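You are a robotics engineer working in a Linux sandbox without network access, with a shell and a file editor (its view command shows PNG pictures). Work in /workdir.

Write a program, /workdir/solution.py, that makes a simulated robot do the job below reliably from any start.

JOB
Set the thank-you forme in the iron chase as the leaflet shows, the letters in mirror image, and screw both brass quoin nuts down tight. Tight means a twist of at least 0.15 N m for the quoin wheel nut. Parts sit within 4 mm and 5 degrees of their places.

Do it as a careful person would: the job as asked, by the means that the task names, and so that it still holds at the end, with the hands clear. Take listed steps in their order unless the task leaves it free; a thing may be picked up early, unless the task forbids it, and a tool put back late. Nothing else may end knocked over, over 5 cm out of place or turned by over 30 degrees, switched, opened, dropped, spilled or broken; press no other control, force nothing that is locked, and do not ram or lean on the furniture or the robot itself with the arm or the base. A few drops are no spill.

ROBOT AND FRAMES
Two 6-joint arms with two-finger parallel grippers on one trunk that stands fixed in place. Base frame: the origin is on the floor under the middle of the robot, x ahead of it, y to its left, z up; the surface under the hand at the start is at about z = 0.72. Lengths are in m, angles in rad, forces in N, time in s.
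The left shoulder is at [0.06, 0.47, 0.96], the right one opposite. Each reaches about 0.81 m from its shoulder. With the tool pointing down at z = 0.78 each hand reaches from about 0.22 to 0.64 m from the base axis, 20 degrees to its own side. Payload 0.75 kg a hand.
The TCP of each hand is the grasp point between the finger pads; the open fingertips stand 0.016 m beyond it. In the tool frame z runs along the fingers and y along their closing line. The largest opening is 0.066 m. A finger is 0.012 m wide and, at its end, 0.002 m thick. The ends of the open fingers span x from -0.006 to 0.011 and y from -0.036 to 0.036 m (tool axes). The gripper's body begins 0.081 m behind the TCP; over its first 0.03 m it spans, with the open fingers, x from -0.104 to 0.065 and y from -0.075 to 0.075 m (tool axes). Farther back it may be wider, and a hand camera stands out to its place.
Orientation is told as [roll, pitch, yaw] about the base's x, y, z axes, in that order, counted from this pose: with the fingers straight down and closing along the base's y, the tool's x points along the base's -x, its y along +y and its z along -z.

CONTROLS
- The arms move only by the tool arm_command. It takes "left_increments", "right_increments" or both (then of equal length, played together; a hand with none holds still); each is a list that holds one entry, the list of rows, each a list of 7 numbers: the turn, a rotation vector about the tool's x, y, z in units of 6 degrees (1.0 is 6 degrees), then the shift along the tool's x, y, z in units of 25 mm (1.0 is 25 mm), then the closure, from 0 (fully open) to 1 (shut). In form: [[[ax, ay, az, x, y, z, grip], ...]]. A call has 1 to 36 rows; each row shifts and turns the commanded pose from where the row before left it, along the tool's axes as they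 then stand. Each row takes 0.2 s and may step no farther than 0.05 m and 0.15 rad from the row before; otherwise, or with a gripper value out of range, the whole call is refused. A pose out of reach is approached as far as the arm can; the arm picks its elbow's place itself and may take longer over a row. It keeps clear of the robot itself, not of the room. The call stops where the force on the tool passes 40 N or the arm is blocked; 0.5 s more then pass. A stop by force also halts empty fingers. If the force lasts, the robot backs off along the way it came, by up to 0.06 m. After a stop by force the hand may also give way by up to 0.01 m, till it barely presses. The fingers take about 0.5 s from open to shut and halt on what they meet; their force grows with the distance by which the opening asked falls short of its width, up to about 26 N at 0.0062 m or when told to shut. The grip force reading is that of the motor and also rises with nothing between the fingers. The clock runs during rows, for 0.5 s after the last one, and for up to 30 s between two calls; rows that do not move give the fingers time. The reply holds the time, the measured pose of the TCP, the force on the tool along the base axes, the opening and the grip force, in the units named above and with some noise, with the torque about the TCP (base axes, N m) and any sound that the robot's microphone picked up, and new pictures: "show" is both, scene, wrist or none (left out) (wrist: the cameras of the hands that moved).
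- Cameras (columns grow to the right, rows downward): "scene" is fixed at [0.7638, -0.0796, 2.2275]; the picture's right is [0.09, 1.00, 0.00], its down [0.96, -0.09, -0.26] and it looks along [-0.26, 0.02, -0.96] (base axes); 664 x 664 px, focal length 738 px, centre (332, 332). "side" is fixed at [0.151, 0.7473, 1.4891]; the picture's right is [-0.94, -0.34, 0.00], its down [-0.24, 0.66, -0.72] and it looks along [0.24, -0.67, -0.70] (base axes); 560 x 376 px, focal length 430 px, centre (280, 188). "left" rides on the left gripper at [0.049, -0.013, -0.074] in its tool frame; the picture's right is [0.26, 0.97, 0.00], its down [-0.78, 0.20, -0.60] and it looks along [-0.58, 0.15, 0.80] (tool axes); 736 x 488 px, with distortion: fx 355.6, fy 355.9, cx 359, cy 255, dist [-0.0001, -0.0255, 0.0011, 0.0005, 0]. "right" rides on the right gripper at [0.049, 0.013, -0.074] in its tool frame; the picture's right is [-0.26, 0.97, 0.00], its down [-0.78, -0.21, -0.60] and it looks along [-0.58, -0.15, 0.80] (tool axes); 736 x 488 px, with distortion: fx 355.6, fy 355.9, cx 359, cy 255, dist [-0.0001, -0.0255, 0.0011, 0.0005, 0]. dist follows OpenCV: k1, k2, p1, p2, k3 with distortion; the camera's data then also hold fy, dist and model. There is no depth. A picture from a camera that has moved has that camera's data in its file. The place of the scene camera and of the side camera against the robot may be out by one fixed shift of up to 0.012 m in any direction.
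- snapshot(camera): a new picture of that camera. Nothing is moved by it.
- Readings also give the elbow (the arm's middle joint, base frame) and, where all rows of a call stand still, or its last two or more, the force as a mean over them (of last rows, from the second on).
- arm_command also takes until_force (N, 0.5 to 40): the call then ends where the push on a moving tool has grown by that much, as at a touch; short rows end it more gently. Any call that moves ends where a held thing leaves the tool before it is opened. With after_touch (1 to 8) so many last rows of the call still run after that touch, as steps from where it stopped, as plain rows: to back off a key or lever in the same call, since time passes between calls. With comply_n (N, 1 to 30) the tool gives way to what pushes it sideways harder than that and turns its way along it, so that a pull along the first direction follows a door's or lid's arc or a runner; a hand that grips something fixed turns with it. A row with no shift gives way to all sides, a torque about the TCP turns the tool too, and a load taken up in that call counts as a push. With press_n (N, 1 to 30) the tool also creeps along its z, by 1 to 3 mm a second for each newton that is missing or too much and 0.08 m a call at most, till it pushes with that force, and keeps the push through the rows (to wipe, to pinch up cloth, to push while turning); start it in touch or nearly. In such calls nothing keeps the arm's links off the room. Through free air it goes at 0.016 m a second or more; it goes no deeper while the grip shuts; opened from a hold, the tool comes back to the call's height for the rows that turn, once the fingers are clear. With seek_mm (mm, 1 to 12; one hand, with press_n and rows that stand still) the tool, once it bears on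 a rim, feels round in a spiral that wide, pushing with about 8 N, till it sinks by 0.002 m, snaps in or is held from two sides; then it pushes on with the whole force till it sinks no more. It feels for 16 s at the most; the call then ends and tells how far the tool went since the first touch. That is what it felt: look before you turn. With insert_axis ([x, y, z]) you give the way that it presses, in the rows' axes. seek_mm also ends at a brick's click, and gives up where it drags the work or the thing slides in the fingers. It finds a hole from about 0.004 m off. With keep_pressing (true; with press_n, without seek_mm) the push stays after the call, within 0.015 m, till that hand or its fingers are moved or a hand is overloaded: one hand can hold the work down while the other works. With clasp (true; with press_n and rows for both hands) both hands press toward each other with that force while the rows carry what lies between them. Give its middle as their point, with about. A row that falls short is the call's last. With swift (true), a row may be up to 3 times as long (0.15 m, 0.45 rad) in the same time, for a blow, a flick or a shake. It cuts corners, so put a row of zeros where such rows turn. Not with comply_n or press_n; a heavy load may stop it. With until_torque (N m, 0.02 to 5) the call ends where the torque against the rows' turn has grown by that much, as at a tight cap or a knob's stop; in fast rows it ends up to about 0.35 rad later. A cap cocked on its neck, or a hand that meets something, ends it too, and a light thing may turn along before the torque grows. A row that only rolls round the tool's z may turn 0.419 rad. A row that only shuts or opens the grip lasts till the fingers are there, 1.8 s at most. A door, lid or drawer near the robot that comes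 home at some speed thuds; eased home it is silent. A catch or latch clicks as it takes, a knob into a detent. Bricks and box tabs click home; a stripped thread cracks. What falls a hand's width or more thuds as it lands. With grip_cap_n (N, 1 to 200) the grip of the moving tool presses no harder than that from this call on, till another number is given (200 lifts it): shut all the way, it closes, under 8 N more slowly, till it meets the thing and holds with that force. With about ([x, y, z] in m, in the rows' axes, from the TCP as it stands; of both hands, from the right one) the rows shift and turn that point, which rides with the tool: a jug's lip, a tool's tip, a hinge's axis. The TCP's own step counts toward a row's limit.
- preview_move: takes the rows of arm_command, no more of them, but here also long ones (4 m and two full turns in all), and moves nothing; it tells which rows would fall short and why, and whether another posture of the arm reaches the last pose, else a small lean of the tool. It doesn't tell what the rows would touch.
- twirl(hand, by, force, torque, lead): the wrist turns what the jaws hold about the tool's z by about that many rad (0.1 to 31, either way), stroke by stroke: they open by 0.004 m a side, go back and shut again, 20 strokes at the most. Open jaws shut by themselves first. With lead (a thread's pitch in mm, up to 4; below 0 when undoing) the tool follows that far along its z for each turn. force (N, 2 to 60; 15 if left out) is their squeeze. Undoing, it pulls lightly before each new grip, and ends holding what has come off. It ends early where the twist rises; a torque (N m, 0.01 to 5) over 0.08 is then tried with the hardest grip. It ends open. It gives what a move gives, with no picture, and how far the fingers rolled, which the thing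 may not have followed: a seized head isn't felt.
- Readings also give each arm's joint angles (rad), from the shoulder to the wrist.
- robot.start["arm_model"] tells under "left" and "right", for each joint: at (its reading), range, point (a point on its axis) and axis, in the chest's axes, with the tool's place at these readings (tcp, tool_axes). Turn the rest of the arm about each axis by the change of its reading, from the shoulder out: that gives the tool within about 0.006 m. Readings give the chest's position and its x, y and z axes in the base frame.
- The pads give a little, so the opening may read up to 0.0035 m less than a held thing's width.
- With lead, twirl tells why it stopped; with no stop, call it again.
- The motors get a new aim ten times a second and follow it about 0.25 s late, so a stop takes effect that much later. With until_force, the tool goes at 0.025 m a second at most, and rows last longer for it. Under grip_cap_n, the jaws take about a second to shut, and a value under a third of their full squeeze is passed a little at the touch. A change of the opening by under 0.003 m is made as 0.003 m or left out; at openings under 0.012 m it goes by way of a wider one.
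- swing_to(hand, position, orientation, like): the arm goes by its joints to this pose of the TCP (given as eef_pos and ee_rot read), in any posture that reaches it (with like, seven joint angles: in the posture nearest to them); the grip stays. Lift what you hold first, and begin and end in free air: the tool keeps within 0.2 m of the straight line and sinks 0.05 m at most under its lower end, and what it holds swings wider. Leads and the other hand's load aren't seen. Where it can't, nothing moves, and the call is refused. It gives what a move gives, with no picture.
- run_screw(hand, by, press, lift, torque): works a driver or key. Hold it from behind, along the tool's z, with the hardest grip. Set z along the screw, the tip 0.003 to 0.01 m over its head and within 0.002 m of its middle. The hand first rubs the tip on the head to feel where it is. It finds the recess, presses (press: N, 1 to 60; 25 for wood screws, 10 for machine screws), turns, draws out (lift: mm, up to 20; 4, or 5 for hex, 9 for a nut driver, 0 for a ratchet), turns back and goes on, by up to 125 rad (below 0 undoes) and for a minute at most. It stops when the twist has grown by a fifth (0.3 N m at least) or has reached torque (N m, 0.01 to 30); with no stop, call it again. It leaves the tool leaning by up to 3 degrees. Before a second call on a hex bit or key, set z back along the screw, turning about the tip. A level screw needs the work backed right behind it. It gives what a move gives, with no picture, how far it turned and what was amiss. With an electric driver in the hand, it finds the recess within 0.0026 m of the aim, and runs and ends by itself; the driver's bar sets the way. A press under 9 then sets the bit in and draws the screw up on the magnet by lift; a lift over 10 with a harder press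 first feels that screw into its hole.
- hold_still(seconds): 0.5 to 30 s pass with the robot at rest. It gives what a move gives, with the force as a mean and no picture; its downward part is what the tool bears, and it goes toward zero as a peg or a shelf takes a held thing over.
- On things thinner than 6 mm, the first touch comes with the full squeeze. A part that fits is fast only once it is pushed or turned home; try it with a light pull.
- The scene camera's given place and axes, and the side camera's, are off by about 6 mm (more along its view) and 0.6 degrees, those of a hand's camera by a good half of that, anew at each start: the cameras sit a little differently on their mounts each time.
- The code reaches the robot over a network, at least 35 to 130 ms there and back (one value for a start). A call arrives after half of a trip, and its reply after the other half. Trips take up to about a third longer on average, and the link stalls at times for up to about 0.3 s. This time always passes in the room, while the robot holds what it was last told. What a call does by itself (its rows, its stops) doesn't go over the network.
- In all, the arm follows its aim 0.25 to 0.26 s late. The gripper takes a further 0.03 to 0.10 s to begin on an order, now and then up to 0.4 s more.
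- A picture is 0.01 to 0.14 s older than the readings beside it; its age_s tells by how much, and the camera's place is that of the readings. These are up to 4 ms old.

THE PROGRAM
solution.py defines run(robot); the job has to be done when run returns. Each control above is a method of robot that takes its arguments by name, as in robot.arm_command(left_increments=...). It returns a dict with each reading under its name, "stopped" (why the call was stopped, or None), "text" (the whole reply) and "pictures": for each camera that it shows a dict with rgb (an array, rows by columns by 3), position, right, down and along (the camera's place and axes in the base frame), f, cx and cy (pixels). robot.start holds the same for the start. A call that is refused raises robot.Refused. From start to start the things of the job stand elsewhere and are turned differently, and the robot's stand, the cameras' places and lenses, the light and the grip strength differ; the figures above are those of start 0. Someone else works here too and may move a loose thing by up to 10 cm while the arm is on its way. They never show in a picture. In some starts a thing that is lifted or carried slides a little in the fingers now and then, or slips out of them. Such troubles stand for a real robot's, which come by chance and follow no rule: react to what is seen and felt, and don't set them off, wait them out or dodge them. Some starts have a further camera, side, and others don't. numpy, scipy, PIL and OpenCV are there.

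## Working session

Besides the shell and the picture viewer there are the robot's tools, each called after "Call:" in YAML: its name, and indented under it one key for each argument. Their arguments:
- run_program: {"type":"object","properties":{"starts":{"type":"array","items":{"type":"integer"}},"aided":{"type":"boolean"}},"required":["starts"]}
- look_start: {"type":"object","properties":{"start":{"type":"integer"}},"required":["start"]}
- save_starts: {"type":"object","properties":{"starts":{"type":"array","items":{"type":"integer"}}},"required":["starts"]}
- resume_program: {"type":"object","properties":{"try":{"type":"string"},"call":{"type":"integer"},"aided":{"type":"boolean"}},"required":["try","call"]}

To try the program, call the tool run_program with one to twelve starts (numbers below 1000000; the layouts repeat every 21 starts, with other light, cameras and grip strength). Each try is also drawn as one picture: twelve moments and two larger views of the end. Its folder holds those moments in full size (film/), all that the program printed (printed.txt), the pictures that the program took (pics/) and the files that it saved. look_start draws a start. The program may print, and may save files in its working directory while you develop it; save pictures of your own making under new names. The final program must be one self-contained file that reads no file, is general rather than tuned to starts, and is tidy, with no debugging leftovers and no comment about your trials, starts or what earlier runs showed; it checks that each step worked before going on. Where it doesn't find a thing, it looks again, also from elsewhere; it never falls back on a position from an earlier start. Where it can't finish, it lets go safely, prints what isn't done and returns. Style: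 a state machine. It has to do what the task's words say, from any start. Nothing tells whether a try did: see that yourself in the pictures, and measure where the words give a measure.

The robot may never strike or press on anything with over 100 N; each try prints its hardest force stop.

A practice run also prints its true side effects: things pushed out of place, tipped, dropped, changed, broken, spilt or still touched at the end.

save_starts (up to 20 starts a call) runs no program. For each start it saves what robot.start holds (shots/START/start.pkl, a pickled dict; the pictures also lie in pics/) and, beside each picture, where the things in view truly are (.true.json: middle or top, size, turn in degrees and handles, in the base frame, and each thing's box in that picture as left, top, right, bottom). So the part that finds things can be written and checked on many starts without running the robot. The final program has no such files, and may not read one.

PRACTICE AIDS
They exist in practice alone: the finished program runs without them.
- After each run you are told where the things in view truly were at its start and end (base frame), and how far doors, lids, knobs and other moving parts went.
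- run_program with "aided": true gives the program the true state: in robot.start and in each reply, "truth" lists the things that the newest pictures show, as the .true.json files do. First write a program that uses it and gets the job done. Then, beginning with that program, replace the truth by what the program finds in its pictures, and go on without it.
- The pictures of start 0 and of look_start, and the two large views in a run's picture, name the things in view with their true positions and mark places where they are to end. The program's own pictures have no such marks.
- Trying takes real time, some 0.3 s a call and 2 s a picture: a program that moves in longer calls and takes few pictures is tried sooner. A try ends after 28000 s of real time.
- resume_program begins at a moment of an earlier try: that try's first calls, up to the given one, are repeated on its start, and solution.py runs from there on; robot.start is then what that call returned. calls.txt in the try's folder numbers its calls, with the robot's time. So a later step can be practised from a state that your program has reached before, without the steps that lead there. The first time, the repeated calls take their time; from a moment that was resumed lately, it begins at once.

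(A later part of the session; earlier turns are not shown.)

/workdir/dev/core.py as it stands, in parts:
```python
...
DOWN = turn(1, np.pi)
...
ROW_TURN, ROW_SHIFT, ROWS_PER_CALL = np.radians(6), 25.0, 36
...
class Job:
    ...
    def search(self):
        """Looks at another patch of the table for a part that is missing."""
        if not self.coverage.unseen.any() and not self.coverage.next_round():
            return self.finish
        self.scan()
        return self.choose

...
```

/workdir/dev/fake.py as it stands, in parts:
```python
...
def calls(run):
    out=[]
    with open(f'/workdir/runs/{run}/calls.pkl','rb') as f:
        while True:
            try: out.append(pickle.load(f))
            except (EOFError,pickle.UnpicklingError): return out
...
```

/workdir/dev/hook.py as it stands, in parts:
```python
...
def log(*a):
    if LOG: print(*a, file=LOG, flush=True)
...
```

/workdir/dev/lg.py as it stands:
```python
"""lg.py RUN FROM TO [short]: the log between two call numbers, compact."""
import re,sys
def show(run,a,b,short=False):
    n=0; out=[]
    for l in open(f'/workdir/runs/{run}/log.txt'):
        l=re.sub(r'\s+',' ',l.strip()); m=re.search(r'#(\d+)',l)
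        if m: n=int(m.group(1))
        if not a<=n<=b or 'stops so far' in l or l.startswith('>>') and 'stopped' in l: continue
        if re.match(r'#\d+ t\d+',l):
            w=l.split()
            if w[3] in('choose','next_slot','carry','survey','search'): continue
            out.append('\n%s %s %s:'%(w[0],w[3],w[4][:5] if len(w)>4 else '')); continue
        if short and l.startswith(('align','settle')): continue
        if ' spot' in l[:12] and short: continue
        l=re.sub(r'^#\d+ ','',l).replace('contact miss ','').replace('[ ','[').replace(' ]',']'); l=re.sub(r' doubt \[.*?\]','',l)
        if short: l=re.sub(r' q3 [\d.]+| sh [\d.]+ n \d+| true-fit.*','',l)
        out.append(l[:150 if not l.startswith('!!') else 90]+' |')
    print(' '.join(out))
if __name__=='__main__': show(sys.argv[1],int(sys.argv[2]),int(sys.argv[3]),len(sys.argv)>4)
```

Call:
run_program:
  starts: [0,1,12,19,2,4,6,8,9,10,11,13]
  aided: true

```text
start 0: the program ran to its end; ended at 523 s after 260 calls; force stops 0; side effects: none; picture: runs/017_start0/film.png
truly, at the start (base frame, m): wood letter o block middle [0.328, 0.155, 0.732], turned 169.0 degrees; wood letter t block middle [0.44, 0.419, 0.732], turned -59.0 degrees; wood heart ornament middle [0.538, 0.243, 0.732], turned -84.0 degrees; wood letter n block middle [0.418, 0.153, 0.732], turned -64.0 degrees; wood letter u block middle [0.304, -0.067, 0.732], turned 99.0 degrees; wood letter k block middle [0.533, 0.168, 0.732], turned -148.0 degrees; wood letter a block middle [0.461, 0.332, 0.732], turned -92.0 degrees; wood heart ornament middle [0.544, 0.322, 0.732], turned 86.0 degrees; wood letter h block middle [0.452, 0.083, 0.732], turned -80.0 degrees; wood letter y block middle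 [0.535, 0.474, 0.732], turned 93.0 degrees; wide furniture block middle [0.276, -0.18, 0.727], turned 84.0 degrees; wide furniture block middle [0.631, -0.345, 0.727], turned -8.0 degrees; narrow furniture block middle [0.388, -0.36, 0.727], turned 130.0 degrees; narrow furniture block middle [0.637, -0.455, 0.727], turned 32.0 degrees; reglet strip middle [0.342, -0.585, 0.727], turned 170.0 degrees; quoin bar middle [0.503, -0.351, 0.727], turned -90.0 degrees
truly, at the end (base frame, m): wood letter o block middle [0.328, 0.155, 0.732], turned 169.0 degrees; wood letter t block middle [0.44, 0.419, 0.732], turned -59.0 degrees; wood heart ornament middle [0.538, 0.243, 0.732], turned -84.0 degrees; wood letter n block middle [0.418, 0.153, 0.732], turned -64.0 degrees; wood letter u block middle [0.304, -0.067, 0.732], turned 99.0 degrees; wood letter k block middle [0.533, 0.168, 0.732], turned -148.0 degrees; wood letter a block middle [0.461, 0.332, 0.732], turned -92.0 degrees; wood heart ornament middle [0.544, 0.322, 0.732], turned 86.0 degrees; wood letter h block middle [0.452, 0.083, 0.732], turned -80.0 degrees; wood letter y block middle [0.535, 0.474, 0.732], turned 93.0 degrees; wide furniture block middle [0.276, -0.18, 0.727], turned 84.0 degrees; wide furniture block middle [0.631, -0.345, 0.727], turned -8.0 degrees; narrow furniture block middle [0.388, -0.36, 0.727], turned 130.0 degrees; narrow furniture block middle [0.637, -0.455, 0.727], turned 32.0 degrees; reglet strip middle [0.342, -0.585, 0.727], turned 170.0 degrees; quoin bar middle [0.479, -0.164, 0.733], turned -180.0 degrees
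start_nut: the nut does not take the thread
start_nut: the nut does not come down on its stud
recover: stopped in row 5 (left hand): the held thing left the tool; the commanded pose is now the measured one
recover: the nut is not where it was
carry: stopped in row 13 (left hand): the held thing left the tool; the commanded pose is now the measured one
recover: the nut is not where it was
start_nut: the nut does not take the thread
to do 2

start 1: the program ran to its end; ended at 526 s after 274 calls; force stops 2, the hardest at 40 N; side effects: none; picture: runs/017_start1/film.png
truly, at the start (base frame, m): wood letter o block middle [0.642, -0.174, 0.732], turned 14.0 degrees; wood letter t block middle [0.333, 0.167, 0.732], turned -97.0 degrees; wood heart ornament middle [0.448, 0.441, 0.732], turned -57.0 degrees; wood letter n block middle [0.292, 0.065, 0.732], turned -102.0 degrees; wood letter u block middle [0.429, 0.154, 0.732], turned 115.0 degrees; wood letter k block middle [0.294, -0.132, 0.732], turned 42.0 degrees; wood letter a block middle [0.434, 0.375, 0.732], turned 76.0 degrees; wood heart ornament middle [0.346, 0.374, 0.732], turned 18.0 degrees; wood letter h block middle [0.523, 0.341, 0.732], turned -146.0 degrees; wood letter y block middle [0.623, 0.428, 0.732], turned -175.0 degrees; wide furniture block middle [0.326, -0.32, 0.727], turned 95.0 degrees; wide furniture block middle [0.419, -0.359, 0.727], turned 96.0 degrees; narrow furniture block middle [0.627, -0.478, 0.727], turned -88.0 degrees; narrow furniture block middle [0.511, -0.592, 0.727], turned 101.0 degrees; reglet strip middle [0.707, -0.365, 0.727], turned -129.0 degrees; quoin bar middle [0.506, -0.323, 0.727], turned -94.0 degrees
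truly, at the end (base frame, m): wood letter o block middle [0.642, -0.174, 0.732], turned 14.0 degrees; wood letter t block middle [0.333, 0.167, 0.732], turned -97.0 degrees; wood heart ornament middle [0.448, 0.441, 0.732], turned -57.0 degrees; wood letter n block middle [0.292, 0.065, 0.732], turned -102.0 degrees; wood letter u block middle [0.429, 0.154, 0.732], turned 115.0 degrees; wood letter k block middle [0.294, -0.132, 0.732], turned 42.0 degrees; wood letter a block middle [0.434, 0.375, 0.732], turned 76.0 degrees; wood heart ornament middle [0.346, 0.374, 0.732], turned 18.0 degrees; wood letter h block middle [0.523, 0.341, 0.732], turned -146.0 degrees; wood letter y block middle [0.623, 0.428, 0.732], turned -175.0 degrees; wide furniture block middle [0.326, -0.32, 0.727], turned 95.0 degrees; wide furniture block middle [0.419, -0.359, 0.727], turned 96.0 degrees; narrow furniture block middle [0.627, -0.478, 0.727], turned -88.0 degrees; narrow furniture block middle [0.511, -0.592, 0.727], turned 101.0 degrees; reglet strip middle [0.707, -0.365, 0.727], turned -129.0 degrees; quoin bar middle [0.479, -0.163, 0.733], turned 179.0 degrees
start_nut: the nut does not come down on its stud
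carry: stopped in row 4 (left hand): the force on the tool passed its limit at 40 N (the readings are from after the stop); the commanded pose is now the measured one
recover: stopped in row 4 (left hand): the force on the tool passed its limit at 40 N (the readings are from after the stop); the commanded pose is now the measured one
recover: the nut is not where it was
start_nut: the nut does not come down on its stud
start_nut: the nut does not take the thread
start_nut: the nut does not take the thread
to do 2

start 12: the program ran to its end; ended at 2037 s after 1045 calls; force stops 0; side effects: none; picture: runs/017_start12/film.png
truly, at the start (base frame, m): wood letter o block middle [0.495, 0.339, 0.732], turned -140.0 degrees; wood letter t block middle [0.483, 0.551, 0.732], turned 63.0 degrees; wood heart ornament middle [0.522, 0.401, 0.732], turned 111.0 degrees; wood letter n block middle [0.249, 0.128, 0.732], turned -9.0 degrees; wood letter u block middle [0.414, 0.267, 0.732], turned -98.0 degrees; wood letter k block middle [0.212, 0.447, 0.732], turned 90.0 degrees; wood letter a block middle [0.595, 0.377, 0.732], turned 173.0 degrees; wood heart ornament middle [0.401, 0.209, 0.732], turned -151.0 degrees; wood letter h block middle [0.306, 0.208, 0.732], turned -154.0 degrees; wood letter y block middle [0.484, 0.263, 0.732], turned -96.0 degrees; wide furniture block middle [0.368, -0.246, 0.727], turned -82.0 degrees; wide furniture block middle [0.502, -0.229, 0.727], turned -122.0 degrees; narrow furniture block middle [0.66, -0.186, 0.727], turned 118.0 degrees; narrow furniture block middle [0.614, -0.346, 0.727], turned -28.0 degrees; reglet strip middle [0.441, -0.365, 0.727], turned 167.0 degrees; quoin bar middle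 [0.383, -0.47, 0.727], turned -17.0 degrees
truly, at the end (base frame, m): wood letter o block middle [0.495, 0.339, 0.732], turned -140.0 degrees; wood letter t block middle [0.483, 0.551, 0.732], turned 63.0 degrees; wood heart ornament middle [0.522, 0.401, 0.732], turned 111.0 degrees; wood letter n block middle [0.249, 0.128, 0.732], turned -9.0 degrees; wood letter u block middle [0.414, 0.267, 0.732], turned -98.0 degrees; wood letter k block middle [0.212, 0.447, 0.732], turned 90.0 degrees; wood letter a block middle [0.595, 0.377, 0.732], turned 173.0 degrees; wood heart ornament middle [0.401, 0.209, 0.732], turned -151.0 degrees; wood letter h block middle [0.306, 0.208, 0.732], turned -154.0 degrees; wood letter y block middle [0.484, 0.263, 0.732], turned -96.0 degrees; wide furniture block middle [0.368, -0.246, 0.727], turned -82.0 degrees; wide furniture block middle [0.502, -0.229, 0.727], turned -122.0 degrees; narrow furniture block middle [0.66, -0.186, 0.727], turned 118.0 degrees; narrow furniture block middle [0.614, -0.346, 0.727], turned -28.0 degrees; reglet strip middle [0.441, -0.365, 0.727], turned 167.0 degrees; quoin bar middle [0.405, 0.037, 0.733], turned -91.0 degrees
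to do 0

start 19: the program ran to its end; ended at 8539 s after 4704 calls; force stops 0; side effects: none; picture: runs/017_start19/film.png
truly, at the start (base frame, m): wood letter o block middle [0.293, 0.081, 0.732], turned -146.0 degrees; wood letter t block middle [0.354, 0.074, 0.732], turned -18.0 degrees; wood heart ornament middle [0.375, 0.159, 0.732], turned -139.0 degrees; wood letter n block middle [0.372, 0.278, 0.732], turned -75.0 degrees; wood letter u block middle [0.642, 0.483, 0.732], turned -79.0 degrees; wood letter k block middle [0.448, 0.177, 0.732], turned 26.0 degrees; wood letter a block middle [0.532, 0.366, 0.732], turned 40.0 degrees; wood heart ornament middle [0.419, 0.503, 0.732], turned 131.0 degrees; wood letter h block middle [0.354, 0.502, 0.732], turned 158.0 degrees; wood letter y block middle [0.49, 0.271, 0.732], turned 48.0 degrees; wide furniture block middle [0.297, -0.14, 0.727], turned 104.0 degrees; wide furniture block middle [0.534, -0.286, 0.727], turned -92.0 degrees; narrow furniture block middle [0.606, -0.456, 0.727], turned -93.0 degrees; narrow furniture block middle [0.617, -0.559, 0.727], turned 127.0 degrees; reglet strip middle [0.519, -0.397, 0.727], turned -14.0 degrees; quoin bar middle [0.343, -0.385, 0.727], turned -116.0 degrees
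truly, at the end (base frame, m): wood letter o block middle [0.293, 0.081, 0.732], turned -146.0 degrees; wood letter t block middle [0.354, 0.074, 0.732], turned -18.0 degrees; wood heart ornament middle [0.375, 0.159, 0.732], turned -139.0 degrees; wood letter n block middle [0.372, 0.278, 0.732], turned -75.0 degrees; wood letter u block middle [0.642, 0.483, 0.732], turned -79.0 degrees; wood letter k block middle [0.448, 0.177, 0.732], turned 26.0 degrees; wood letter a block middle [0.532, 0.366, 0.732], turned 40.0 degrees; wood heart ornament middle [0.419, 0.503, 0.732], turned 131.0 degrees; wood letter h block middle [0.354, 0.502, 0.732], turned 158.0 degrees; wood letter y block middle [0.49, 0.271, 0.732], turned 48.0 degrees; wide furniture block middle [0.297, -0.14, 0.727], turned 104.0 degrees; wide furniture block middle [0.534, -0.286, 0.727], turned -92.0 degrees; narrow furniture block middle [0.606, -0.456, 0.727], turned -93.0 degrees; narrow furniture block middle [0.617, -0.559, 0.727], turned 127.0 degrees; reglet strip middle [0.519, -0.397, 0.727], turned -14.0 degrees; quoin bar middle [0.454, -0.011, 0.733], turned -90.0 degrees
screw: the nut does not go down
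screw: the nut does not go down
screw: the nut does not go down
screw: the nut does not go down
screw: the nut does not go down
screw: the nut does not go down
screw: the nut does not go down
to do 2

start 2: the program ran to its end; ended at 8673 s after 4584 calls; force stops 0; side effects: none; picture: runs/017_start2/film.png
truly, at the start (base frame, m): wood letter o block middle [0.481, 0.079, 0.732], turned 88.0 degrees; wood letter t block middle [0.479, 0.153, 0.732], turned 140.0 degrees; wood heart ornament middle [0.498, 0.221, 0.732], turned -123.0 degrees; wood letter n block middle [0.305, 0.004, 0.732], turned 45.0 degrees; wood letter u block middle [0.291, -0.093, 0.732], turned 159.0 degrees; wood letter k block middle [0.577, 0.307, 0.732], turned -21.0 degrees; wood letter a block middle [0.255, 0.291, 0.732], turned -143.0 degrees; wood heart ornament middle [0.59, 0.223, 0.732], turned -62.0 degrees; wood letter h block middle [0.644, 0.459, 0.732], turned -166.0 degrees; wood letter y block middle [0.517, 0.334, 0.732], turned 89.0 degrees; wide furniture block middle [0.304, -0.334, 0.727], turned -93.0 degrees; wide furniture block middle [0.586, -0.642, 0.727], turned 169.0 degrees; narrow furniture block middle [0.433, -0.513, 0.727], turned -93.0 degrees; narrow furniture block middle [0.369, -0.454, 0.727], turned -93.0 degrees; reglet strip middle [0.35, -0.596, 0.727], turned 150.0 degrees; quoin bar middle [0.479, -0.322, 0.727], turned 54.0 degrees
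truly, at the end (base frame, m): wood letter o block middle [0.467, -0.061, 0.738], turned 90.0 degrees; wood letter t block middle [0.521, -0.12, 0.738], turned -90.0 degrees; wood heart ornament middle [0.467, -0.003, 0.738], turned -90.0 degrees; wood letter n block middle [0.521, -0.031, 0.738], turned 90.0 degrees; wood letter u block middle [0.467, -0.031, 0.738], turned -90.0 degrees; wood letter k block middle [0.521, -0.002, 0.738], turned -90.0 degrees; wood letter a block middle [0.521, -0.062, 0.738], turned -90.0 degrees; wood heart ornament middle [0.467, -0.119, 0.738], turned -90.0 degrees; wood letter h block middle [0.521, -0.093, 0.738], turned 90.0 degrees; wood letter y block middle [0.467, -0.091, 0.738], turned -90.0 degrees; wide furniture block middle [0.433, -0.061, 0.733], turned -90.0 degrees; wide furniture block middle [0.556, -0.061, 0.733], turned -90.0 degrees; narrow furniture block middle [0.494, 0.019, 0.733], turned 90.0 degrees; narrow furniture block middle [0.494, -0.141, 0.733], turned 90.0 degrees; reglet strip middle [0.494, -0.061, 0.733], turned 90.0 degrees; quoin bar middle [0.48, -0.163, 0.733], turned 1.0 degrees
set_down: the part does not get down to the bed
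set_down: the part does not get down to the bed
set_down: the part does not get down to the bed
grasp: stopped in row 6 (right hand): the held thing left the tool; the commanded pose is now the measured one
recover: the wide furniture is not where it was
start_nut: the nut does not take the thread
start_nut: the nut does not take the thread
screw: the nut does not go down
screw: the nut does not go down
screw: the nut does not go down
screw: the nut does not go down
screw: the nut does not go down
to do 2

start 4: the program ran to its end; ended at 1903 s after 881 calls; force stops 0; side effects: none; picture: runs/017_start4/film.png
truly, at the start (base frame, m): wood letter o block middle [0.329, -0.01, 0.732], turned -111.0 degrees; wood letter t block middle [0.201, 0.087, 0.732], turned 93.0 degrees; wood heart ornament middle [0.53, 0.239, 0.732], turned 120.0 degrees; wood letter n block middle [0.465, 0.365, 0.732], turned -143.0 degrees; wood letter u block middle [0.317, 0.061, 0.732], turned 152.0 degrees; wood letter k block middle [0.468, 0.434, 0.732], turned -69.0 degrees; wood letter a block middle [0.312, 0.303, 0.732], turned -58.0 degrees; wood heart ornament middle [0.621, 0.236, 0.732], turned 6.0 degrees; wood letter h block middle [0.323, 0.413, 0.732], turned -58.0 degrees; wood letter y block middle [0.649, 0.426, 0.732], turned -180.0 degrees; wide furniture block middle [0.298, -0.288, 0.727], turned -59.0 degrees; wide furniture block middle [0.435, -0.325, 0.727], turned -89.0 degrees; narrow furniture block middle [0.348, -0.511, 0.727], turned 88.0 degrees; narrow furniture block middle [0.354, -0.568, 0.727], turned 87.0 degrees; reglet strip middle [0.468, -0.623, 0.727], turned 0.0 degrees; quoin bar middle [0.307, -0.413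, 0.727], turned -166.0 degrees
truly, at the end (base frame, m): wood letter o block middle [0.467, -0.061, 0.738], turned 90.0 degrees; wood letter t block middle [0.521, -0.12, 0.738], turned -90.0 degrees; wood heart ornament middle [0.467, -0.003, 0.738], turned -90.0 degrees; wood letter n block middle [0.521, -0.031, 0.738], turned 90.0 degrees; wood letter u block middle [0.467, -0.031, 0.738], turned -90.0 degrees; wood letter k block middle [0.521, -0.002, 0.738], turned -90.0 degrees; wood letter a block middle [0.521, -0.062, 0.738], turned -90.0 degrees; wood heart ornament middle [0.467, -0.119, 0.738], turned -90.0 degrees; wood letter h block middle [0.521, -0.093, 0.738], turned -90.0 degrees; wood letter y block middle [0.467, -0.091, 0.738], turned -90.0 degrees; wide furniture block middle [0.556, -0.061, 0.733], turned -90.0 degrees; wide furniture block middle [0.433, -0.061, 0.733], turned -90.0 degrees; narrow furniture block middle [0.494, 0.019, 0.733], turned -90.0 degrees; narrow furniture block middle [0.494, -0.141, 0.733], turned -90.0 degrees; reglet strip middle [0.494, -0.061, 0.733], turned 90.0 degrees; quoin bar middle [0.307, -0.413, 0.727], turned -166.0 degrees
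grasp: no way to take it
grasp: no way to take it
grasp: no way to take it
grasp: no way to take it
grasp: no way to take it
grasp: no way to take it
grasp: no way to take it
to do 4

start 6: the program ran to its end; ended at 2240 s after 1099 calls; force stops 0; side effects: none; picture: runs/017_start6/film.png
truly, at the start (base frame, m): wood letter o block middle [0.299, 0.109, 0.732], turned -95.0 degrees; wood letter t block middle [0.539, 0.281, 0.732], turned -125.0 degrees; wood heart ornament middle [0.376, 0.363, 0.732], turned -135.0 degrees; wood letter n block middle [0.397, 0.441, 0.732], turned -179.0 degrees; wood letter u block middle [0.635, 0.347, 0.732], turned 161.0 degrees; wood letter k block middle [0.626, 0.243, 0.732], turned -85.0 degrees; wood letter a block middle [0.286, 0.47, 0.732], turned -164.0 degrees; wood heart ornament middle [0.522, 0.208, 0.732], turned 46.0 degrees; wood letter h block middle [0.372, 0.224, 0.732], turned 11.0 degrees; wood letter y block middle [0.536, 0.476, 0.732], turned -167.0 degrees; wide furniture block middle [0.43, -0.324, 0.727], turned 96.0 degrees; wide furniture block middle [0.298, -0.039, 0.727], turned -83.0 degrees; narrow furniture block middle [0.431, -0.473, 0.727], turned 80.0 degrees; narrow furniture block middle [0.731, -0.394, 0.727], turned -59.0 degrees; reglet strip middle [0.712, -0.27, 0.727], turned -142.0 degrees; quoin bar middle [0.515, -0.319, 0.727], turned -72.0 degrees
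truly, at the end (base frame, m): wood letter o block middle [0.517, -0.011, 0.738], turned -90.0 degrees; wood letter t block middle [0.571, -0.07, 0.738], turned -90.0 degrees; wood heart ornament middle [0.517, 0.047, 0.738], turned -90.0 degrees; wood letter n block middle [0.571, 0.019, 0.738], turned -90.0 degrees; wood letter u block middle [0.517, 0.019, 0.738], turned -90.0 degrees; wood letter k block middle [0.571, 0.048, 0.738], turned -90.0 degrees; wood letter a block middle [0.571, -0.012, 0.738], turned -90.0 degrees; wood heart ornament middle [0.517, -0.069, 0.738], turned -90.0 degrees; wood letter h block middle [0.571, -0.043, 0.738], turned 90.0 degrees; wood letter y block middle [0.517, -0.041, 0.738], turned -90.0 degrees; wide furniture block middle [0.483, -0.011, 0.733], turned 90.0 degrees; wide furniture block middle [0.606, -0.011, 0.733], turned -90.0 degrees; narrow furniture block middle [0.544, 0.069, 0.733], turned -90.0 degrees; narrow furniture block middle [0.544, -0.091, 0.733], turned -90.0 degrees; reglet strip middle [0.544, -0.011, 0.733], turned -90.0 degrees; quoin bar middle [0.529, -0.114, 0.733], turned 0.0 degrees
grasp: the part does not show under the hand
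grasp: the part does not show under the hand
start_nut: stopped in row 5 (left hand): the held thing left the tool; the commanded pose is now the measured one
recover: the nut is not where it was
start_nut: the nut does not take the thread
start_nut: the nut does not take the thread
start_nut: the nut does not take the thread
start_nut: the nut does not take the thread
start_nut: the nut does not take the thread
to do 2

start 8: the program ran to its end; ended at 4210 s after 1779 calls; force stops 0; side effects: none; picture: runs/017_start8/film.png
truly, at the start (base frame, m): wood letter o block middle [0.303, -0.031, 0.732], turned -135.0 degrees; wood letter t block middle [0.499, 0.336, 0.732], turned -5.0 degrees; wood heart ornament middle [0.274, 0.111, 0.732], turned -136.0 degrees; wood letter n block middle [0.394, 0.162, 0.732], turned 99.0 degrees; wood letter u block middle [0.337, 0.474, 0.732], turned 161.0 degrees; wood letter k block middle [0.309, 0.255, 0.732], turned 94.0 degrees; wood letter a block middle [0.491, 0.212, 0.732], turned 178.0 degrees; wood heart ornament middle [0.194, 0.252, 0.732], turned 41.0 degrees; wood letter h block middle [0.682, 0.158, 0.732], turned 6.0 degrees; wood letter y block middle [0.547, 0.225, 0.732], turned -162.0 degrees; wide furniture block middle [0.281, -0.196, 0.727], turned -4.0 degrees; wide furniture block middle [0.423, -0.29, 0.727], turned -90.0 degrees; narrow furniture block middle [0.381, -0.434, 0.727], turned -95.0 degrees; narrow furniture block middle [0.466, -0.532, 0.727], turned -37.0 degrees; reglet strip middle [0.296, -0.293, 0.727], turned -124.0 degrees; quoin bar middle [0.603, -0.313, 0.727], turned 97.0 degrees
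truly, at the end (base frame, m): wood letter o block middle [0.467, -0.011, 0.738], turned -90.0 degrees; wood letter t block middle [0.521, -0.07, 0.738], turned -90.0 degrees; wood heart ornament middle [0.466, 0.047, 0.738], turned -90.0 degrees; wood letter n block middle [0.521, 0.019, 0.738], turned 90.0 degrees; wood letter u block middle [0.467, 0.019, 0.738], turned -90.0 degrees; wood letter k block middle [0.521, 0.048, 0.738], turned -90.0 degrees; wood letter a block middle [0.521, -0.012, 0.738], turned -90.0 degrees; wood heart ornament middle [0.194, 0.252, 0.732], turned 41.0 degrees; wood letter h block middle [0.521, -0.043, 0.738], turned 90.0 degrees; wood letter y block middle [0.467, -0.041, 0.738], turned -90.0 degrees; wide furniture block middle [0.281, -0.196, 0.727], turned -4.0 degrees; wide furniture block middle [0.556, -0.011, 0.733], turned -90.0 degrees; narrow furniture block middle [0.381, -0.434, 0.727], turned -95.0 degrees; narrow furniture block middle [0.493, 0.069, 0.733], turned -90.0 degrees; reglet strip middle [0.494, -0.011, 0.733], turned 90.0 degrees; quoin bar middle [0.603, -0.313, 0.727], turned 97.0 degrees
grasp: the part does not show under the hand
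inspect: the heart is not where it was
inspect: the heart is not where it was
inspect: the heart is not where it was
inspect: the heart is not where it was
grasp: no way to take it
inspect: the heart is not where it was
inspect: the heart is not where it was
to do 7

start 9: the program ran to its end; ended at 9914 s after 5097 calls; force stops 0; side effects: none; picture: runs/017_start9/film.png
truly, at the start (base frame, m): wood letter o block middle [0.295, 0.27, 0.732], turned 157.0 degrees; wood letter t block middle [0.298, 0.04, 0.732], turned 173.0 degrees; wood heart ornament middle [0.478, 0.428, 0.732], turned 14.0 degrees; wood letter n block middle [0.335, -0.054, 0.732], turned 95.0 degrees; wood letter u block middle [0.309, 0.21, 0.732], turned -81.0 degrees; wood letter k block middle [0.445, 0.231, 0.732], turned 58.0 degrees; wood letter a block middle [0.469, 0.51, 0.732], turned 132.0 degrees; wood heart ornament middle [0.602, 0.253, 0.732], turned -172.0 degrees; wood letter h block middle [0.566, 0.4, 0.732], turned -130.0 degrees; wood letter y block middle [0.48, 0.165, 0.732], turned -76.0 degrees; wide furniture block middle [0.468, -0.276, 0.727], turned 76.0 degrees; wide furniture block middle [0.364, -0.175, 0.727], turned -74.0 degrees; narrow furniture block middle [0.243, -0.38, 0.727], turned 154.0 degrees; narrow furniture block middle [0.642, -0.43, 0.727], turned -97.0 degrees; reglet strip middle [0.391, -0.547, 0.727], turned 16.0 degrees; quoin bar middle [0.55, -0.268, 0.727], turned -89.0 degrees
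truly, at the end (base frame, m): wood letter o block middle [0.517, -0.011, 0.738], turned -90.0 degrees; wood letter t block middle [0.571, -0.07, 0.738], turned -90.0 degrees; wood heart ornament middle [0.517, 0.047, 0.738], turned -90.0 degrees; wood letter n block middle [0.571, 0.019, 0.738], turned 90.0 degrees; wood letter u block middle [0.517, 0.019, 0.738], turned -90.0 degrees; wood letter k block middle [0.571, 0.048, 0.738], turned -90.0 degrees; wood letter a block middle [0.571, -0.012, 0.738], turned -90.0 degrees; wood heart ornament middle [0.517, -0.069, 0.738], turned -90.0 degrees; wood letter h block middle [0.571, -0.043, 0.738], turned 90.0 degrees; wood letter y block middle [0.517, -0.041, 0.738], turned -90.0 degrees; wide furniture block middle [0.482, -0.011, 0.733], turned 90.0 degrees; wide furniture block middle [0.606, -0.011, 0.733], turned -90.0 degrees; narrow furniture block middle [0.544, 0.069, 0.733], turned -90.0 degrees; narrow furniture block middle [0.544, -0.092, 0.733], turned -89.0 degrees; reglet strip middle [0.544, -0.011, 0.733], turned 90.0 degrees; quoin bar middle [0.455, -0.012, 0.733], turned 89.0 degrees
grasp: the part does not show under the hand
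screw: the nut does not go down
screw: the nut does not go down
screw: the nut does not go down
screw: the nut does not go down
screw: the nut does not go down
screw: the nut does not go down
screw: the nut does not go down
to do 2

start 10: the program ran to its end; ended at 6041 s after 3064 calls; force stops 0; side effects: none; picture: runs/017_start10/film.png
truly, at the start (base frame, m): wood letter o block middle [0.326, -0.151, 0.732], turned -106.0 degrees; wood letter t block middle [0.371, 0.271, 0.732], turned -116.0 degrees; wood heart ornament middle [0.456, 0.096, 0.732], turned 86.0 degrees; wood letter n block middle [0.372, -0.093, 0.732], turned -174.0 degrees; wood letter u block middle [0.271, 0.002, 0.732], turned 27.0 degrees; wood letter k block middle [0.357, 0.113, 0.732], turned 179.0 degrees; wood letter a block middle [0.565, 0.185, 0.732], turned -109.0 degrees; wood heart ornament middle [0.46, 0.186, 0.732], turned 35.0 degrees; wood letter h block middle [0.617, 0.389, 0.732], turned -104.0 degrees; wood letter y block middle [0.523, 0.336, 0.732], turned -116.0 degrees; wide furniture block middle [0.333, -0.353, 0.727], turned -97.0 degrees; wide furniture block middle [0.487, -0.371, 0.727], turned -66.0 degrees; narrow furniture block middle [0.396, -0.392, 0.727], turned -179.0 degrees; narrow furniture block middle [0.451, -0.575, 0.727], turned 130.0 degrees; reglet strip middle [0.358, -0.662, 0.727], turned 175.0 degrees; quoin bar middle [0.63, -0.472, 0.727], turned 34.0 degrees
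truly, at the end (base frame, m): wood letter o block middle [0.517, -0.111, 0.738], turned 90.0 degrees; wood letter t block middle [0.571, -0.17, 0.738], turned -90.0 degrees; wood heart ornament middle [0.517, -0.169, 0.738], turned -90.0 degrees; wood letter n block middle [0.571, -0.081, 0.738], turned 90.0 degrees; wood letter u block middle [0.517, -0.081, 0.738], turned -90.0 degrees; wood letter k block middle [0.571, -0.052, 0.738], turned -90.0 degrees; wood letter a block middle [0.571, -0.112, 0.738], turned -90.0 degrees; wood heart ornament middle [0.517, -0.053, 0.738], turned -90.0 degrees; wood letter h block middle [0.571, -0.143, 0.738], turned 90.0 degrees; wood letter y block middle [0.517, -0.141, 0.738], turned -90.0 degrees; wide furniture block middle [0.606, -0.111, 0.733], turned -90.0 degrees; wide furniture block middle [0.483, -0.111, 0.733], turned -90.0 degrees; narrow furniture block middle [0.544, -0.031, 0.733], turned 90.0 degrees; narrow furniture block middle [0.544, -0.191, 0.733], turned 90.0 degrees; reglet strip middle [0.544, -0.111, 0.733], turned 90.0 degrees; quoin bar middle [0.529, -0.213, 0.733], turned 0.0 degrees
grasp: the part does not show under the hand
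grasp: the part does not show under the hand
grasp: the part does not show under the hand
grasp: the part does not show under the hand
grasp: the part does not show under the hand
grasp: the part does not show under the hand
grasp: the part does not show under the hand
grasp: the part does not show under the hand
grasp: the part does not show under the hand
screw: the nut does not go down
screw: the nut does not go down
screw: stopped in row 5 (right hand): the held thing left the tool; the commanded pose is now the measured one
screw: stopped in row 5 (right hand): the held thing left the tool; the commanded pose is now the measured one
screw: stopped in row 5 (right hand): the held thing left the tool; the commanded pose is now the measured one
screw: stopped in row 5 (right hand): the held thing left the tool; the commanded pose is now the measured one
screw: stopped in row 5 (right hand): the held thing left the tool; the commanded pose is now the measured one
to do 2

start 11: the program ran to its end; ended at 4981 s after 2589 calls; force stops 0; side effects: none; picture: runs/017_start11/film.png
truly, at the start (base frame, m): wood letter o block middle [0.26, 0.053, 0.732], turned -44.0 degrees; wood letter t block middle [0.363, 0.567, 0.732], turned 178.0 degrees; wood heart ornament middle [0.572, 0.325, 0.732], turned -105.0 degrees; wood letter n block middle [0.302, 0.312, 0.732], turned -177.0 degrees; wood letter u block middle [0.48, 0.212, 0.732], turned 51.0 degrees; wood letter k block middle [0.481, 0.466, 0.732], turned -41.0 degrees; wood letter a block middle [0.298, 0.22, 0.732], turned 109.0 degrees; wood heart ornament middle [0.476, 0.291, 0.732], turned 80.0 degrees; wood letter h block middle [0.379, 0.343, 0.732], turned 94.0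 degrees; wood letter y block middle [0.364, 0.212, 0.732], turned 127.0 degrees; wide furniture block middle [0.241, -0.053, 0.727], turned -177.0 degrees; wide furniture block middle [0.448, -0.268, 0.727], turned -71.0 degrees; narrow furniture block middle [0.29, -0.378, 0.727], turned 104.0 degrees; narrow furniture block middle [0.495, -0.373, 0.727], turned 92.0 degrees; reglet strip middle [0.654, -0.16, 0.727], turned 66.0 degrees; quoin bar middle [0.676, -0.378, 0.727], turned -11.0 degrees
truly, at the end (base frame, m): wood letter o block middle [0.467, 0.039, 0.738], turned 90.0 degrees; wood letter t block middle [0.521, -0.02, 0.738], turned -90.0 degrees; wood heart ornament middle [0.467, 0.097, 0.738], turned -90.0 degrees; wood letter n block middle [0.521, 0.069, 0.738], turned -90.0 degrees; wood letter u block middle [0.467, 0.069, 0.738], turned -90.0 degrees; wood letter k block middle [0.521, 0.098, 0.738], turned -90.0 degrees; wood letter a block middle [0.521, 0.038, 0.738], turned -90.0 degrees; wood heart ornament middle [0.467, -0.019, 0.738], turned -90.0 degrees; wood letter h block middle [0.521, 0.007, 0.738], turned 90.0 degrees; wood letter y block middle [0.467, 0.009, 0.738], turned -90.0 degrees; wide furniture block middle [0.433, 0.039, 0.733], turned 90.0 degrees; wide furniture block middle [0.556, 0.039, 0.733], turned -90.0 degrees; narrow furniture block middle [0.493, 0.119, 0.733], turned -90.0 degrees; narrow furniture block middle [0.494, -0.041, 0.733], turned 90.0 degrees; reglet strip middle [0.494, 0.039, 0.733], turned 90.0 degrees; quoin bar middle [0.405, 0.037, 0.733], turned 90.0 degrees
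grasp: the part does not show under the hand
start_nut: the nut does not take the thread
screw: the nut does not go down
screw: the nut does not go down
to do 0

start 13: the program ran to its end; ended at 3104 s after 1510 calls; force stops 0; side effects: none; picture: runs/017_start13/film.png
truly, at the start (base frame, m): wood letter o block middle [0.364, 0.301, 0.732], turned -60.0 degrees; wood letter t block middle [0.467, 0.378, 0.732], turned -40.0 degrees; wood heart ornament middle [0.393, 0.521, 0.732], turned 138.0 degrees; wood letter n block middle [0.538, 0.44, 0.732], turned 87.0 degrees; wood letter u block middle [0.295, 0.302, 0.732], turned 49.0 degrees; wood letter k block middle [0.31, 0.134, 0.732], turned -15.0 degrees; wood letter a block middle [0.56, 0.365, 0.732], turned -96.0 degrees; wood heart ornament middle [0.208, 0.344, 0.732], turned 140.0 degrees; wood letter h block middle [0.407, 0.219, 0.732], turned 121.0 degrees; wood letter y block middle [0.476, 0.608, 0.732], turned -87.0 degrees; wide furniture block middle [0.22, -0.042, 0.727], turned 168.0 degrees; wide furniture block middle [0.349, -0.21, 0.727], turned -119.0 degrees; narrow furniture block middle [0.384, -0.406, 0.727], turned -86.0 degrees; narrow furniture block middle [0.282, -0.503, 0.727], turned 60.0 degrees; reglet strip middle [0.294, -0.336, 0.727], turned 18.0 degrees; quoin bar middle [0.584, -0.155, 0.727], turned 11.0 degrees
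truly, at the end (base frame, m): wood letter o block middle [0.467, 0.039, 0.738], turned -90.0 degrees; wood letter t block middle [0.521, -0.02, 0.738], turned -90.0 degrees; wood heart ornament middle [0.467, 0.097, 0.738], turned -90.0 degrees; wood letter n block middle [0.521, 0.069, 0.738], turned 90.0 degrees; wood letter u block middle [0.467, 0.069, 0.738], turned -90.0 degrees; wood letter k block middle [0.521, 0.098, 0.738], turned -90.0 degrees; wood letter a block middle [0.521, 0.038, 0.738], turned -90.0 degrees; wood heart ornament middle [0.467, -0.019, 0.738], turned -90.0 degrees; wood letter h block middle [0.521, 0.007, 0.738], turned 90.0 degrees; wood letter y block middle [0.467, 0.009, 0.738], turned -90.0 degrees; wide furniture block middle [0.433, 0.039, 0.733], turned 90.0 degrees; wide furniture block middle [0.556, 0.039, 0.733], turned -90.0 degrees; narrow furniture block middle [0.494, -0.041, 0.733], turned -90.0 degrees; narrow furniture block middle [0.493, 0.119, 0.733], turned -90.0 degrees; reglet strip middle [0.494, 0.039, 0.733], turned -90.0 degrees; quoin bar middle [0.48, -0.064, 0.733], turned 0.0 degrees
grasp: the part does not show under the hand
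grasp: the part does not show under the hand
grasp: the part does not show under the hand
grasp: the part does not show under the hand
grasp: the part does not show under the hand
grasp: the part does not show under the hand
grasp: the part does not show under the hand
grasp: the part does not show under the hand
grasp: the part does not show under the hand
carry: stopped in row 9 (right hand): the held thing left the tool; the commanded pose is now the measured one
recover: the narrow furniture is not where it was
to do 0
```

```bash
cd /workdir/dev; cp -r ../src ../tmp/src_v3; grep -h EXP ../runs/017_start12/log.txt | cut -c1-330; grep -h '>>' ../runs/017_start12/log.txt | sed -e 's/#[0-9]*//' -e 's/[0-9.]\+/N/g' | sort | uniq -c | sort -rn | cut -c1-200 | head
```

```text
EXP way 1 thr 0.1 False tq 0.09 -> 0.07 grip 33.7 h -0.4153778514083797 tilt 0
EXP way 1 thr 0.2 False tq 0.12 -> 0.03 grip 33.2 h -0.3751520538166915 tilt 0
EXP way 1 thr 0.25 False tq 0.12 -> 0.07 grip 33.5 h -0.5602258435211525 tilt 0
EXP way 1 thr 0.3 False tq 0.09 -> 0.11 grip 33.3 h -0.3632680923768703 tilt 0
EXP way 1 thr 0.35 False tq 0.06 -> 0.11 grip 32.7 h -0.5792280124321678 tilt 0
EXP way 1 thr 0.45 False tq -0.01 -> 0.09 grip 33.4 h -0.44902780417521626 tilt 0
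EXP twirl 0.3 ['fingers rolled: 0.506', 'strokes: 1']
EXP way -1 thr 0.1 False tq -0.02 -> -0.05 grip 33.3 h -0.12723522143755872 tilt 0
EXP way -1 thr 0.15 False tq 0.01 -> -0.04 grip 33.6 h -0.2252708974738198 tilt 0
EXP way -1 thr 0.2 False tq -0.00 -> -0.03 grip 33.3 h 0.47559900935925725 tilt 0
EXP way -1 thr 0.3 False tq 0.05 -> -0.09 grip 33.1 h 0.08750107791752271 tilt 0
EXP way 1 thr 0.1 False tq -0.06 -> 0.29 grip 32.7 h -0.2779995726934885 tilt 0
EXP way 1 thr 0.2 False tq 0.02 -> 0.22 grip 33.0 h -0.3155307501918969 tilt 0
EXP way 1 thr 0.25 False tq -0.09 -> 0.26 grip 32.8 h -0.4372619597944549 tilt 0
EXP way 1 thr 0.3 False tq 0.05 -> 0.20 grip 32.6 h 0.1769242885549147 tilt 0
EXP way 1 thr 0.35 False tq 0.01 -> 0.24 grip 32.7 h 0.25463253724853985 tilt 0
EXP way 1 thr 0.45 False tq 0.02 -> 0.18 grip 33.4 h -0.2690977923356286 tilt 0
EXP twirl 0.3 ['fingers rolled: 0.105', 'strokes: 1', 'stopped: the grip shut on nothing']
EXP way -1 thr 0.1 True tq -0.01 -> 0.07 grip 33.0 h -0.20609644266096439 tilt 0
EXP way -1 thr 0.15 False tq -0.01 -> -0.34 grip 33.2 h -0.18850982170977204 tilt 0
EXP way -1 thr 0.2 False tq -0.05 -> -0.36 grip 32.9 h -0.5102426820449182 tilt 0
EXP way -1 thr 0.3 False tq -0.01 -> -0.30 grip 32.8 h -0.3702689103405419 tilt 0
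      5    >>  stopped in row N (right hand): the torque grew by the amount asked; the commanded pose is now the measured one
      2    >>  strokes: N
      2    >>  stopped in row N (left hand): the torque grew by the amount asked; the commanded pose is now the measured one
      2    >>  fingers rolled: N
      1    >>  stopped: the grip shut on nothing
```

```bash
cd /workdir/dev; cat > t45.py <<'E'
"""t45.py RUN [N]: per stroke: height, wring result, torque, J6 turned."""
import re,sys
out=[];h=None
for l in open(f'/workdir/runs/{sys.argv[1]}/log.txt'):
    m=re.search(r'#(\d+) on stud \[(.*)\] sh',l)
    if m: n=m.group(1); h=float(m.group(2).split()[2])
    m=re.search(r'stroke (\w+) (\d+) tilt (\d+)',l)
    if m and (not out or out[-1]!='\n'+m.group(0)): out.append('\n#%s '%(n if h is not None else '')+m.group(0))
    m=re.search(r'wring (\w+) tq (\S+) J6 turned (\S+)',l)
    if m: out.append('%.1f%s%s/%s'%(h,m.group(1)[0],m.group(2).replace('0.','.'),m.group(3)[:-1]))
    if l.startswith('!!') and ('nut' in l or 'screw' in l): out.append('!!')
    if 'EXP' in l: break
print(' '.join(out[:int(sys.argv[2]) if len(sys.argv)>2 else 60]))
E
for s in 12 13 19 9 2 10 11; do echo "== $s"; python t45.py 017_start$s 42; done
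```

```text
== 12

# stroke left 30 tilt 0 6.3F.05/3.7 5.5F.04/3.7 4.8F.02/3.7 4.0F.00/3.7 3.4F.02/3.7 2.6F-.02/3.7 1.8F.04/3.7 1.2F-.02/3.7 0.5F.02/3.7 -0.1F.33/3.7 -0.8F.09/3.0 -0.8F.17/3.0 -1.2F.18/3.0 -0.8T-.03/0.1 -0.9T-.08/0.1 
#364 stroke right 30 tilt 0 6.5F.03/3.7 5.5F.02/3.7 5.4F.08/3.7 4.3F.08/3.7 3.7F.05/3.7 2.8F.03/3.7 2.2F.03/3.7 1.4F.07/3.7 0.7F.06/3.7 0.6F.15/3.7 -0.6F.34/3.4 -0.2F.03/3.7 -0.2F.06/3.1 -0.3F.02/3.1 -0.3F.04/3.1 -0.2T-.07/0.2 -0.2F.24/3.4 -0.3F.05/3.1 -0.4F.35/3.4 -0.4T-.12/0.2 -0.2F.34/3.4 -0.0F-.00/3.1 -0.3F.02/3.1 -0.4F.04/3.1 -0.5F.25/1.1
== 13

# stroke left 30 tilt 0 7.4F.01/3.7 6.6F.04/3.7 5.7F.04/3.7 5.0F.03/3.7 4.6F.07/3.7 3.6F-.00/3.7 3.0F.06/3.7 2.5F.02/3.7 1.6F.00/3.7 1.0F.22/3.7 0.4T-.19/0.1 0.2T-.19/0.1 
#1117 stroke right 30 tilt 0 6.7F.05/3.7 5.8F.05/3.7 5.2F.06/3.7 4.9F.02/3.7 3.8F.08/3.7 3.1F.05/3.7 2.4F.09/3.7 1.5F.05/3.7 1.3T-.01/0.5 1.1F.06/3.7 -0.1F.11/3.7 -0.3F.11/0.7 -0.3T-.20/0.2 -0.5F.35/1.1 -0.4F.43/3.4 -0.4F.07/3.7 -0.4F.44/1.1 -0.4F.14/3.7 -0.4F.17/3.7 -0.2F.39/1.1 -0.6F.41/1.1 -0.5F.40/1.1 -0.7F.39/1.1 -0.6F.11/3.0 -0.6T-.15/0.2 -0.5F.40/1.1 -0.5F.37/1.1 -0.4F.20/0.7
== 19

# stroke right 20 tilt 9 7.7F-.01/2.6 7.3F-.02/2.6 6.8F.02/2.6 6.2F.01/2.6 5.7F-.02/2.6 5.2F-.02/2.6 4.9F.01/2.6 4.3F-.06/2.6 3.7F-.04/2.6 3.5F.04/2.6 2.7F-.03/2.6 2.5F-.01/2.6 1.9F.00/2.6 1.5F-.07/2.6 1.2F.06/2.6 0.6F.08/2.6 0.7F.11/2.6 0.9F.07/2.6 0.7F.07/2.6 0.5F.11/2.6 0.7F.06/2.6 0.6F.07/2.6 0.8F.05/2.6 0.5F.04/2.6 0.7F.03/2.6 0.6F.04/2.6 0.7F.02/2.6 0.7F.13/2.6 0.6F.00/2.6 0.6F.04/2.6 0.7F.03/2.6 0.7F.05/2.6 0.7F.09/2.6 0.5F.04/0.3 0.6F.07/2.6 0.6F.06/2.6 0.7F.12/2.6 0.5F.10/2.6 0.7F.13/2.6 0.5F.07/2.6 0.7F.06/2.6
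== 9

# stroke right 17 tilt 9 7.5F-.02/2.2 7.0F.01/2.3 6.6F.02/2.3 5.9F-.01/2.3 5.8F-.02/2.3 5.0F-.02/2.3 4.5F.08/2.3 4.3F.02/2.3 3.9F.01/2.3 3.3F-.05/2.3 2.9F.04/2.3 2.8F-.00/2.3 2.3F-.00/2.3 1.8F-.00/2.3 1.2F.02/2.3 0.9F.01/2.3 0.4F.39/2.3 0.2F.38/2.3 0.2F.38/2.3 0.1F.37/2.3 0.2F.38/2.3 0.2F.41/2.3 0.1F.38/2.3 0.2F.35/2.3 0.2F.43/0.7 0.1F.40/2.3 0.1F.44/2.3 0.1F.41/2.3 0.1F.15/0.3 0.1F.36/2.3 0.1F.43/2.3 0.2F.38/2.3 0.2F.33/2.3 0.1F.34/2.3 0.1F.28/0.7 0.1F.36/2.3 -0.0F.34/2.3 0.2F.36/2.3 0.2F.42/2.3 0.2F.25/2.3 0.3F.27/2.3
== 2
!! !! 
# stroke right 30 tilt 0 7.9F.08/3.7 7.0F-.01/3.7 6.4F.03/3.7 5.6F.02/3.7 4.8F.03/3.7 4.1F.06/3.7 3.4F.07/3.7 2.8F.09/3.7 2.1F.00/3.7 1.2F.13/3.7 0.5F.30/3.4 0.5F.14/3.7 0.7F.14/3.7 0.8F.11/3.7 0.6F.19/3.7 0.5F.18/1.1 0.7F.17/3.7 0.6F.28/3.4 0.6F.27/1.1 0.7F.22/3.7 0.8F.28/3.0 0.8F.22/3.0 0.6F.29/3.7 0.6F.25/3.0 0.6F.12/3.7 1.1F.11/3.7 0.5T.03/0.3 0.8F.15/3.7 0.7F.27/0.3 0.7F.25/3.7 0.8F.17/3.7 0.7F.26/3.7 0.6F.25/0.7 0.8F.25/3.7 0.9F.16/3.7 0.5F.13/3.7 0.7F.17/3.7 0.7F.25/3.7 0.8F.20/3.7
== 10

# stroke right 30 tilt 0 7.9F.04/3.7 6.8F.00/3.7 6.1F.03/3.7 5.3F.04/3.7 4.7F.03/3.7 4.1F.02/3.7 3.4F.04/3.7 2.6F.08/3.7 2.0F-.04/3.7 1.1F.19/3.7 0.5F.03/3.7 0.7F.11/3.7 0.5F.04/3.7 0.6F.04/3.7 0.6F.10/3.7 0.7F.05/3.7 0.6F.25/3.4 0.6F.29/3.4 0.7F.26/3.4 0.4F.42/3.4 0.6F.02/3.7 0.5F.04/3.7 0.7F.30/3.4 0.8F.29/3.4 0.5F.30/3.4 0.4F.34/3.4 0.7F.33/3.4 0.5F.08/3.7 0.5F.31/3.4 0.4F.33/3.4 0.5F.11/3.7 0.6F.13/3.7 0.5F.24/3.7 0.9F.11/3.7 0.6F.17/3.7 0.4F.18/3.7 0.4F.34/3.4 0.7F.34/3.4 0.5F.27/3.7 0.4F.21/3.0 0.6F.23/3.0
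== 11

# stroke left 30 tilt 0 7.7F.02/3.7 6.5F-.03/3.7 5.9F.07/3.7 5.2F.03/3.7 4.3F.02/3.7 3.9F.07/3.7 3.1F.01/3.7 2.4F-.01/3.7 1.6F.01/3.7 1.1F.29/3.7 0.0F.25/3.7 0.6F.35/3.7 0.6F.34/3.7 0.4F.32/0.7 0.3T-.28/0.1 0.3T-.25/0.0 !! 
#1051 stroke right 30 tilt 0 7.5F.03/3.7 6.7F.04/3.7 6.0F.00/3.7 5.3F.02/3.7 4.5F.02/3.7 3.9F.03/3.7 3.0F.02/3.7 2.4F-.02/3.7 1.6F.04/3.7 0.9F.12/3.7 0.4F.16/3.7 0.3F.28/1.1 0.1F.32/1.1 0.3F.17/3.7 0.6F.28/1.1 0.2F.30/3.0 0.3F.16/3.7 0.3F.36/3.0 0.4F.22/3.7 0.5F.18/1.1 0.2F.29/0.7 0.4F.26/3.0 0.2F.40/3.0
```

```bash
cd /workdir/dev; cat > t46.py <<'E'
"""t46.py RUN FROM TO: calls in detail."""
from replay import *
from core import *
cs=calls(sys.argv[1]); prev=None
for i in range(int(sys.argv[2]),int(sys.argv[3])):
    n,a,r=cs[i]
    if not isinstance(r,dict): print(i,n,r); continue
    side=a.get('hand') or ('left' if 'left_increments' in a else 'right')
    rows=np.array(a.get(side+'_increments',[[[0]*7]])[0])
    R=Rotation.from_euler('xyz',r[side+'_ee_rot']).as_matrix()@DOWN[:3,:3]
    if 'until_torque' in a or n=='twirl' or rows[0,6]==1:
        print(i,n[:5],len(rows),'turn',np.round(rows[:,:3].sum(0)*ROW_TURN,2).tolist(),'first',(rows[0,:3]*ROW_TURN*1000).round(),'dt %.1f'%(r['time_s']-prev['time_s']),'dq6 %.3f'%(r[side+'_joint angles'][6]-prev[side+'_joint angles'][6]),'dp',(np.array(r[side+'_eef_pos'])-prev[side+'_eef_pos'])*1000,'Ft',R.T@r[side+'_contact_force'],'tq %.2f'%-(R.T@r[side+'_ft_torque'])[2],'op %.1f'%(r[side+'_grip_width']*1000),r[side+'_gripper_force'],(r['stopped'] or '')[:16])
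    prev=r
E
grep -n 'wring\|EXP' ../runs/017_start12/log.txt | head -0; python lg.py 017_start12 268 300 | cut -c1-900; grep -B3 -m2 'EXP' ../runs/017_start12/log.txt | cut -c1-150
```

```text
[-2.1 0.4 -1.] F [-11.7 12.8 4.6] tq 0.03 op 22.5 q3 1.01 | [-2.2 1.2 -0.9] F [-6.8 8.9 4.5] tq -0.04 op 22.5 q3 1.00 | [-1.9 1.6 -1.1] F [-5. 6.3 5.6] tq 0.02 op 22.5 q3 1.00 | [-1.8 2.1 -1.] F [-8.7 10.3 -3.9] tq 0.07 op 22.2 q3 1.00 | [-1. 2.1 -1.2] F [7.5 -9.7 -6.5] tq 0.07 op 22.2 q3 1.00 | [-0.5 2. -1.4] F [10.2 -11. -4.5] tq 0.02 op 22.2 q3 1.01 | [-0.3 1.8 -1.2] F [-2. 1.3 -7.8] tq 0.00 op 22.2 q3 1.02 | [0.1 1.4 -1.3] F [10.6 -13.1 -5.4] tq 0.02 op 22.2 q3 1.03 | [0.3 1.2 -1.6] F [11.1 -12.4 -7.5] tq 0.02 op 22.2 q3 1.03 | wring False tq 0.02 J6 turned 3.75 | 
#278 screw nut: align [-0.4 1. -1.] | on stud [-0.8 0.9 -0.1] sh 0.92 n 44 | [-0.5 -1.2 -0.3] F [-9.5 11.2 2.5] tq -0.04 op 35.2 q3 1.03 | settle 1.4 -> 1.4 in 0 | [-3. -0.2 -0.7] F [-9.9 11.4 3.] tq 0.01 op 22.2 q3 1.03 | [-3.2 0.5 -0.9] F [-12.9 14.7 2.6] tq 0.05 op 22.2 q3 1.01 | [-3.3 1.5 -0.9] F [-13.1 15.8 5.3] tq 0.09 op 22.2 q3 1.01 | [-2.8 2.4 -1.] F [-11.7 14.7 4.] tq -0.02 op 22.2 q3 1.01 | [-2.2 3. -1.] F [-2. 2.4 -0.6] tq 0.08 op 22.2 q3 1.01 | [-1.4 3.3 -1.1] F [4.2 -5.3 -6.1] tq 0.10 op 22.2 q3 1.00 | [-0.4 3.2 -1.] F [6.3 -8.2 -6.6] tq 0.09 op 22.2 q3 1.00 | [0.5 2.8 -1.2] F [9.7 -11.5 -4.5] tq 0.04 op 22.2 q3 1.01 | [1. 2.4 -1.4] F [8.4 -11.1 -10.4] tq 0.10 op 22.2 q3 1.03 | [2.1 2.2 -1.5] F [11.6 -14.1 -8.] tq 0.33 op 22.2 q3 1.04 | wring False tq 0.33 J6 turned 3.72 | 
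#296 screw nut: align [-0.2 1. -1.] | on stud [-0.9 1. -0.8] sh 0.88 n 42 |
     settle 0.9 -> 0.9 in 0
     #865 contact miss [-1.6 -1.1 -1.1] F [ 4.2 -6.  -1. ] tq 0.07 op 22.5 q3 1.00
     wring False tq 0.07 J6 turned 0.38
EXP way 1 thr 0.1 False tq 0.09 -> 0.07 grip 33.7 h -0.4153778514083797 tilt 0
--
     settle 1.9 -> 1.9 in 0
     #873 contact miss [-1.  -2.   0.3] F [ 10.2 -14.2   0.9] tq 0.03 op 22.5 q3 1.00
     wring False tq 0.03 J6 turned 0.38
EXP way 1 thr 0.2 False tq 0.12 -> 0.03 grip 33.2 h -0.3751520538166915 tilt 0
```

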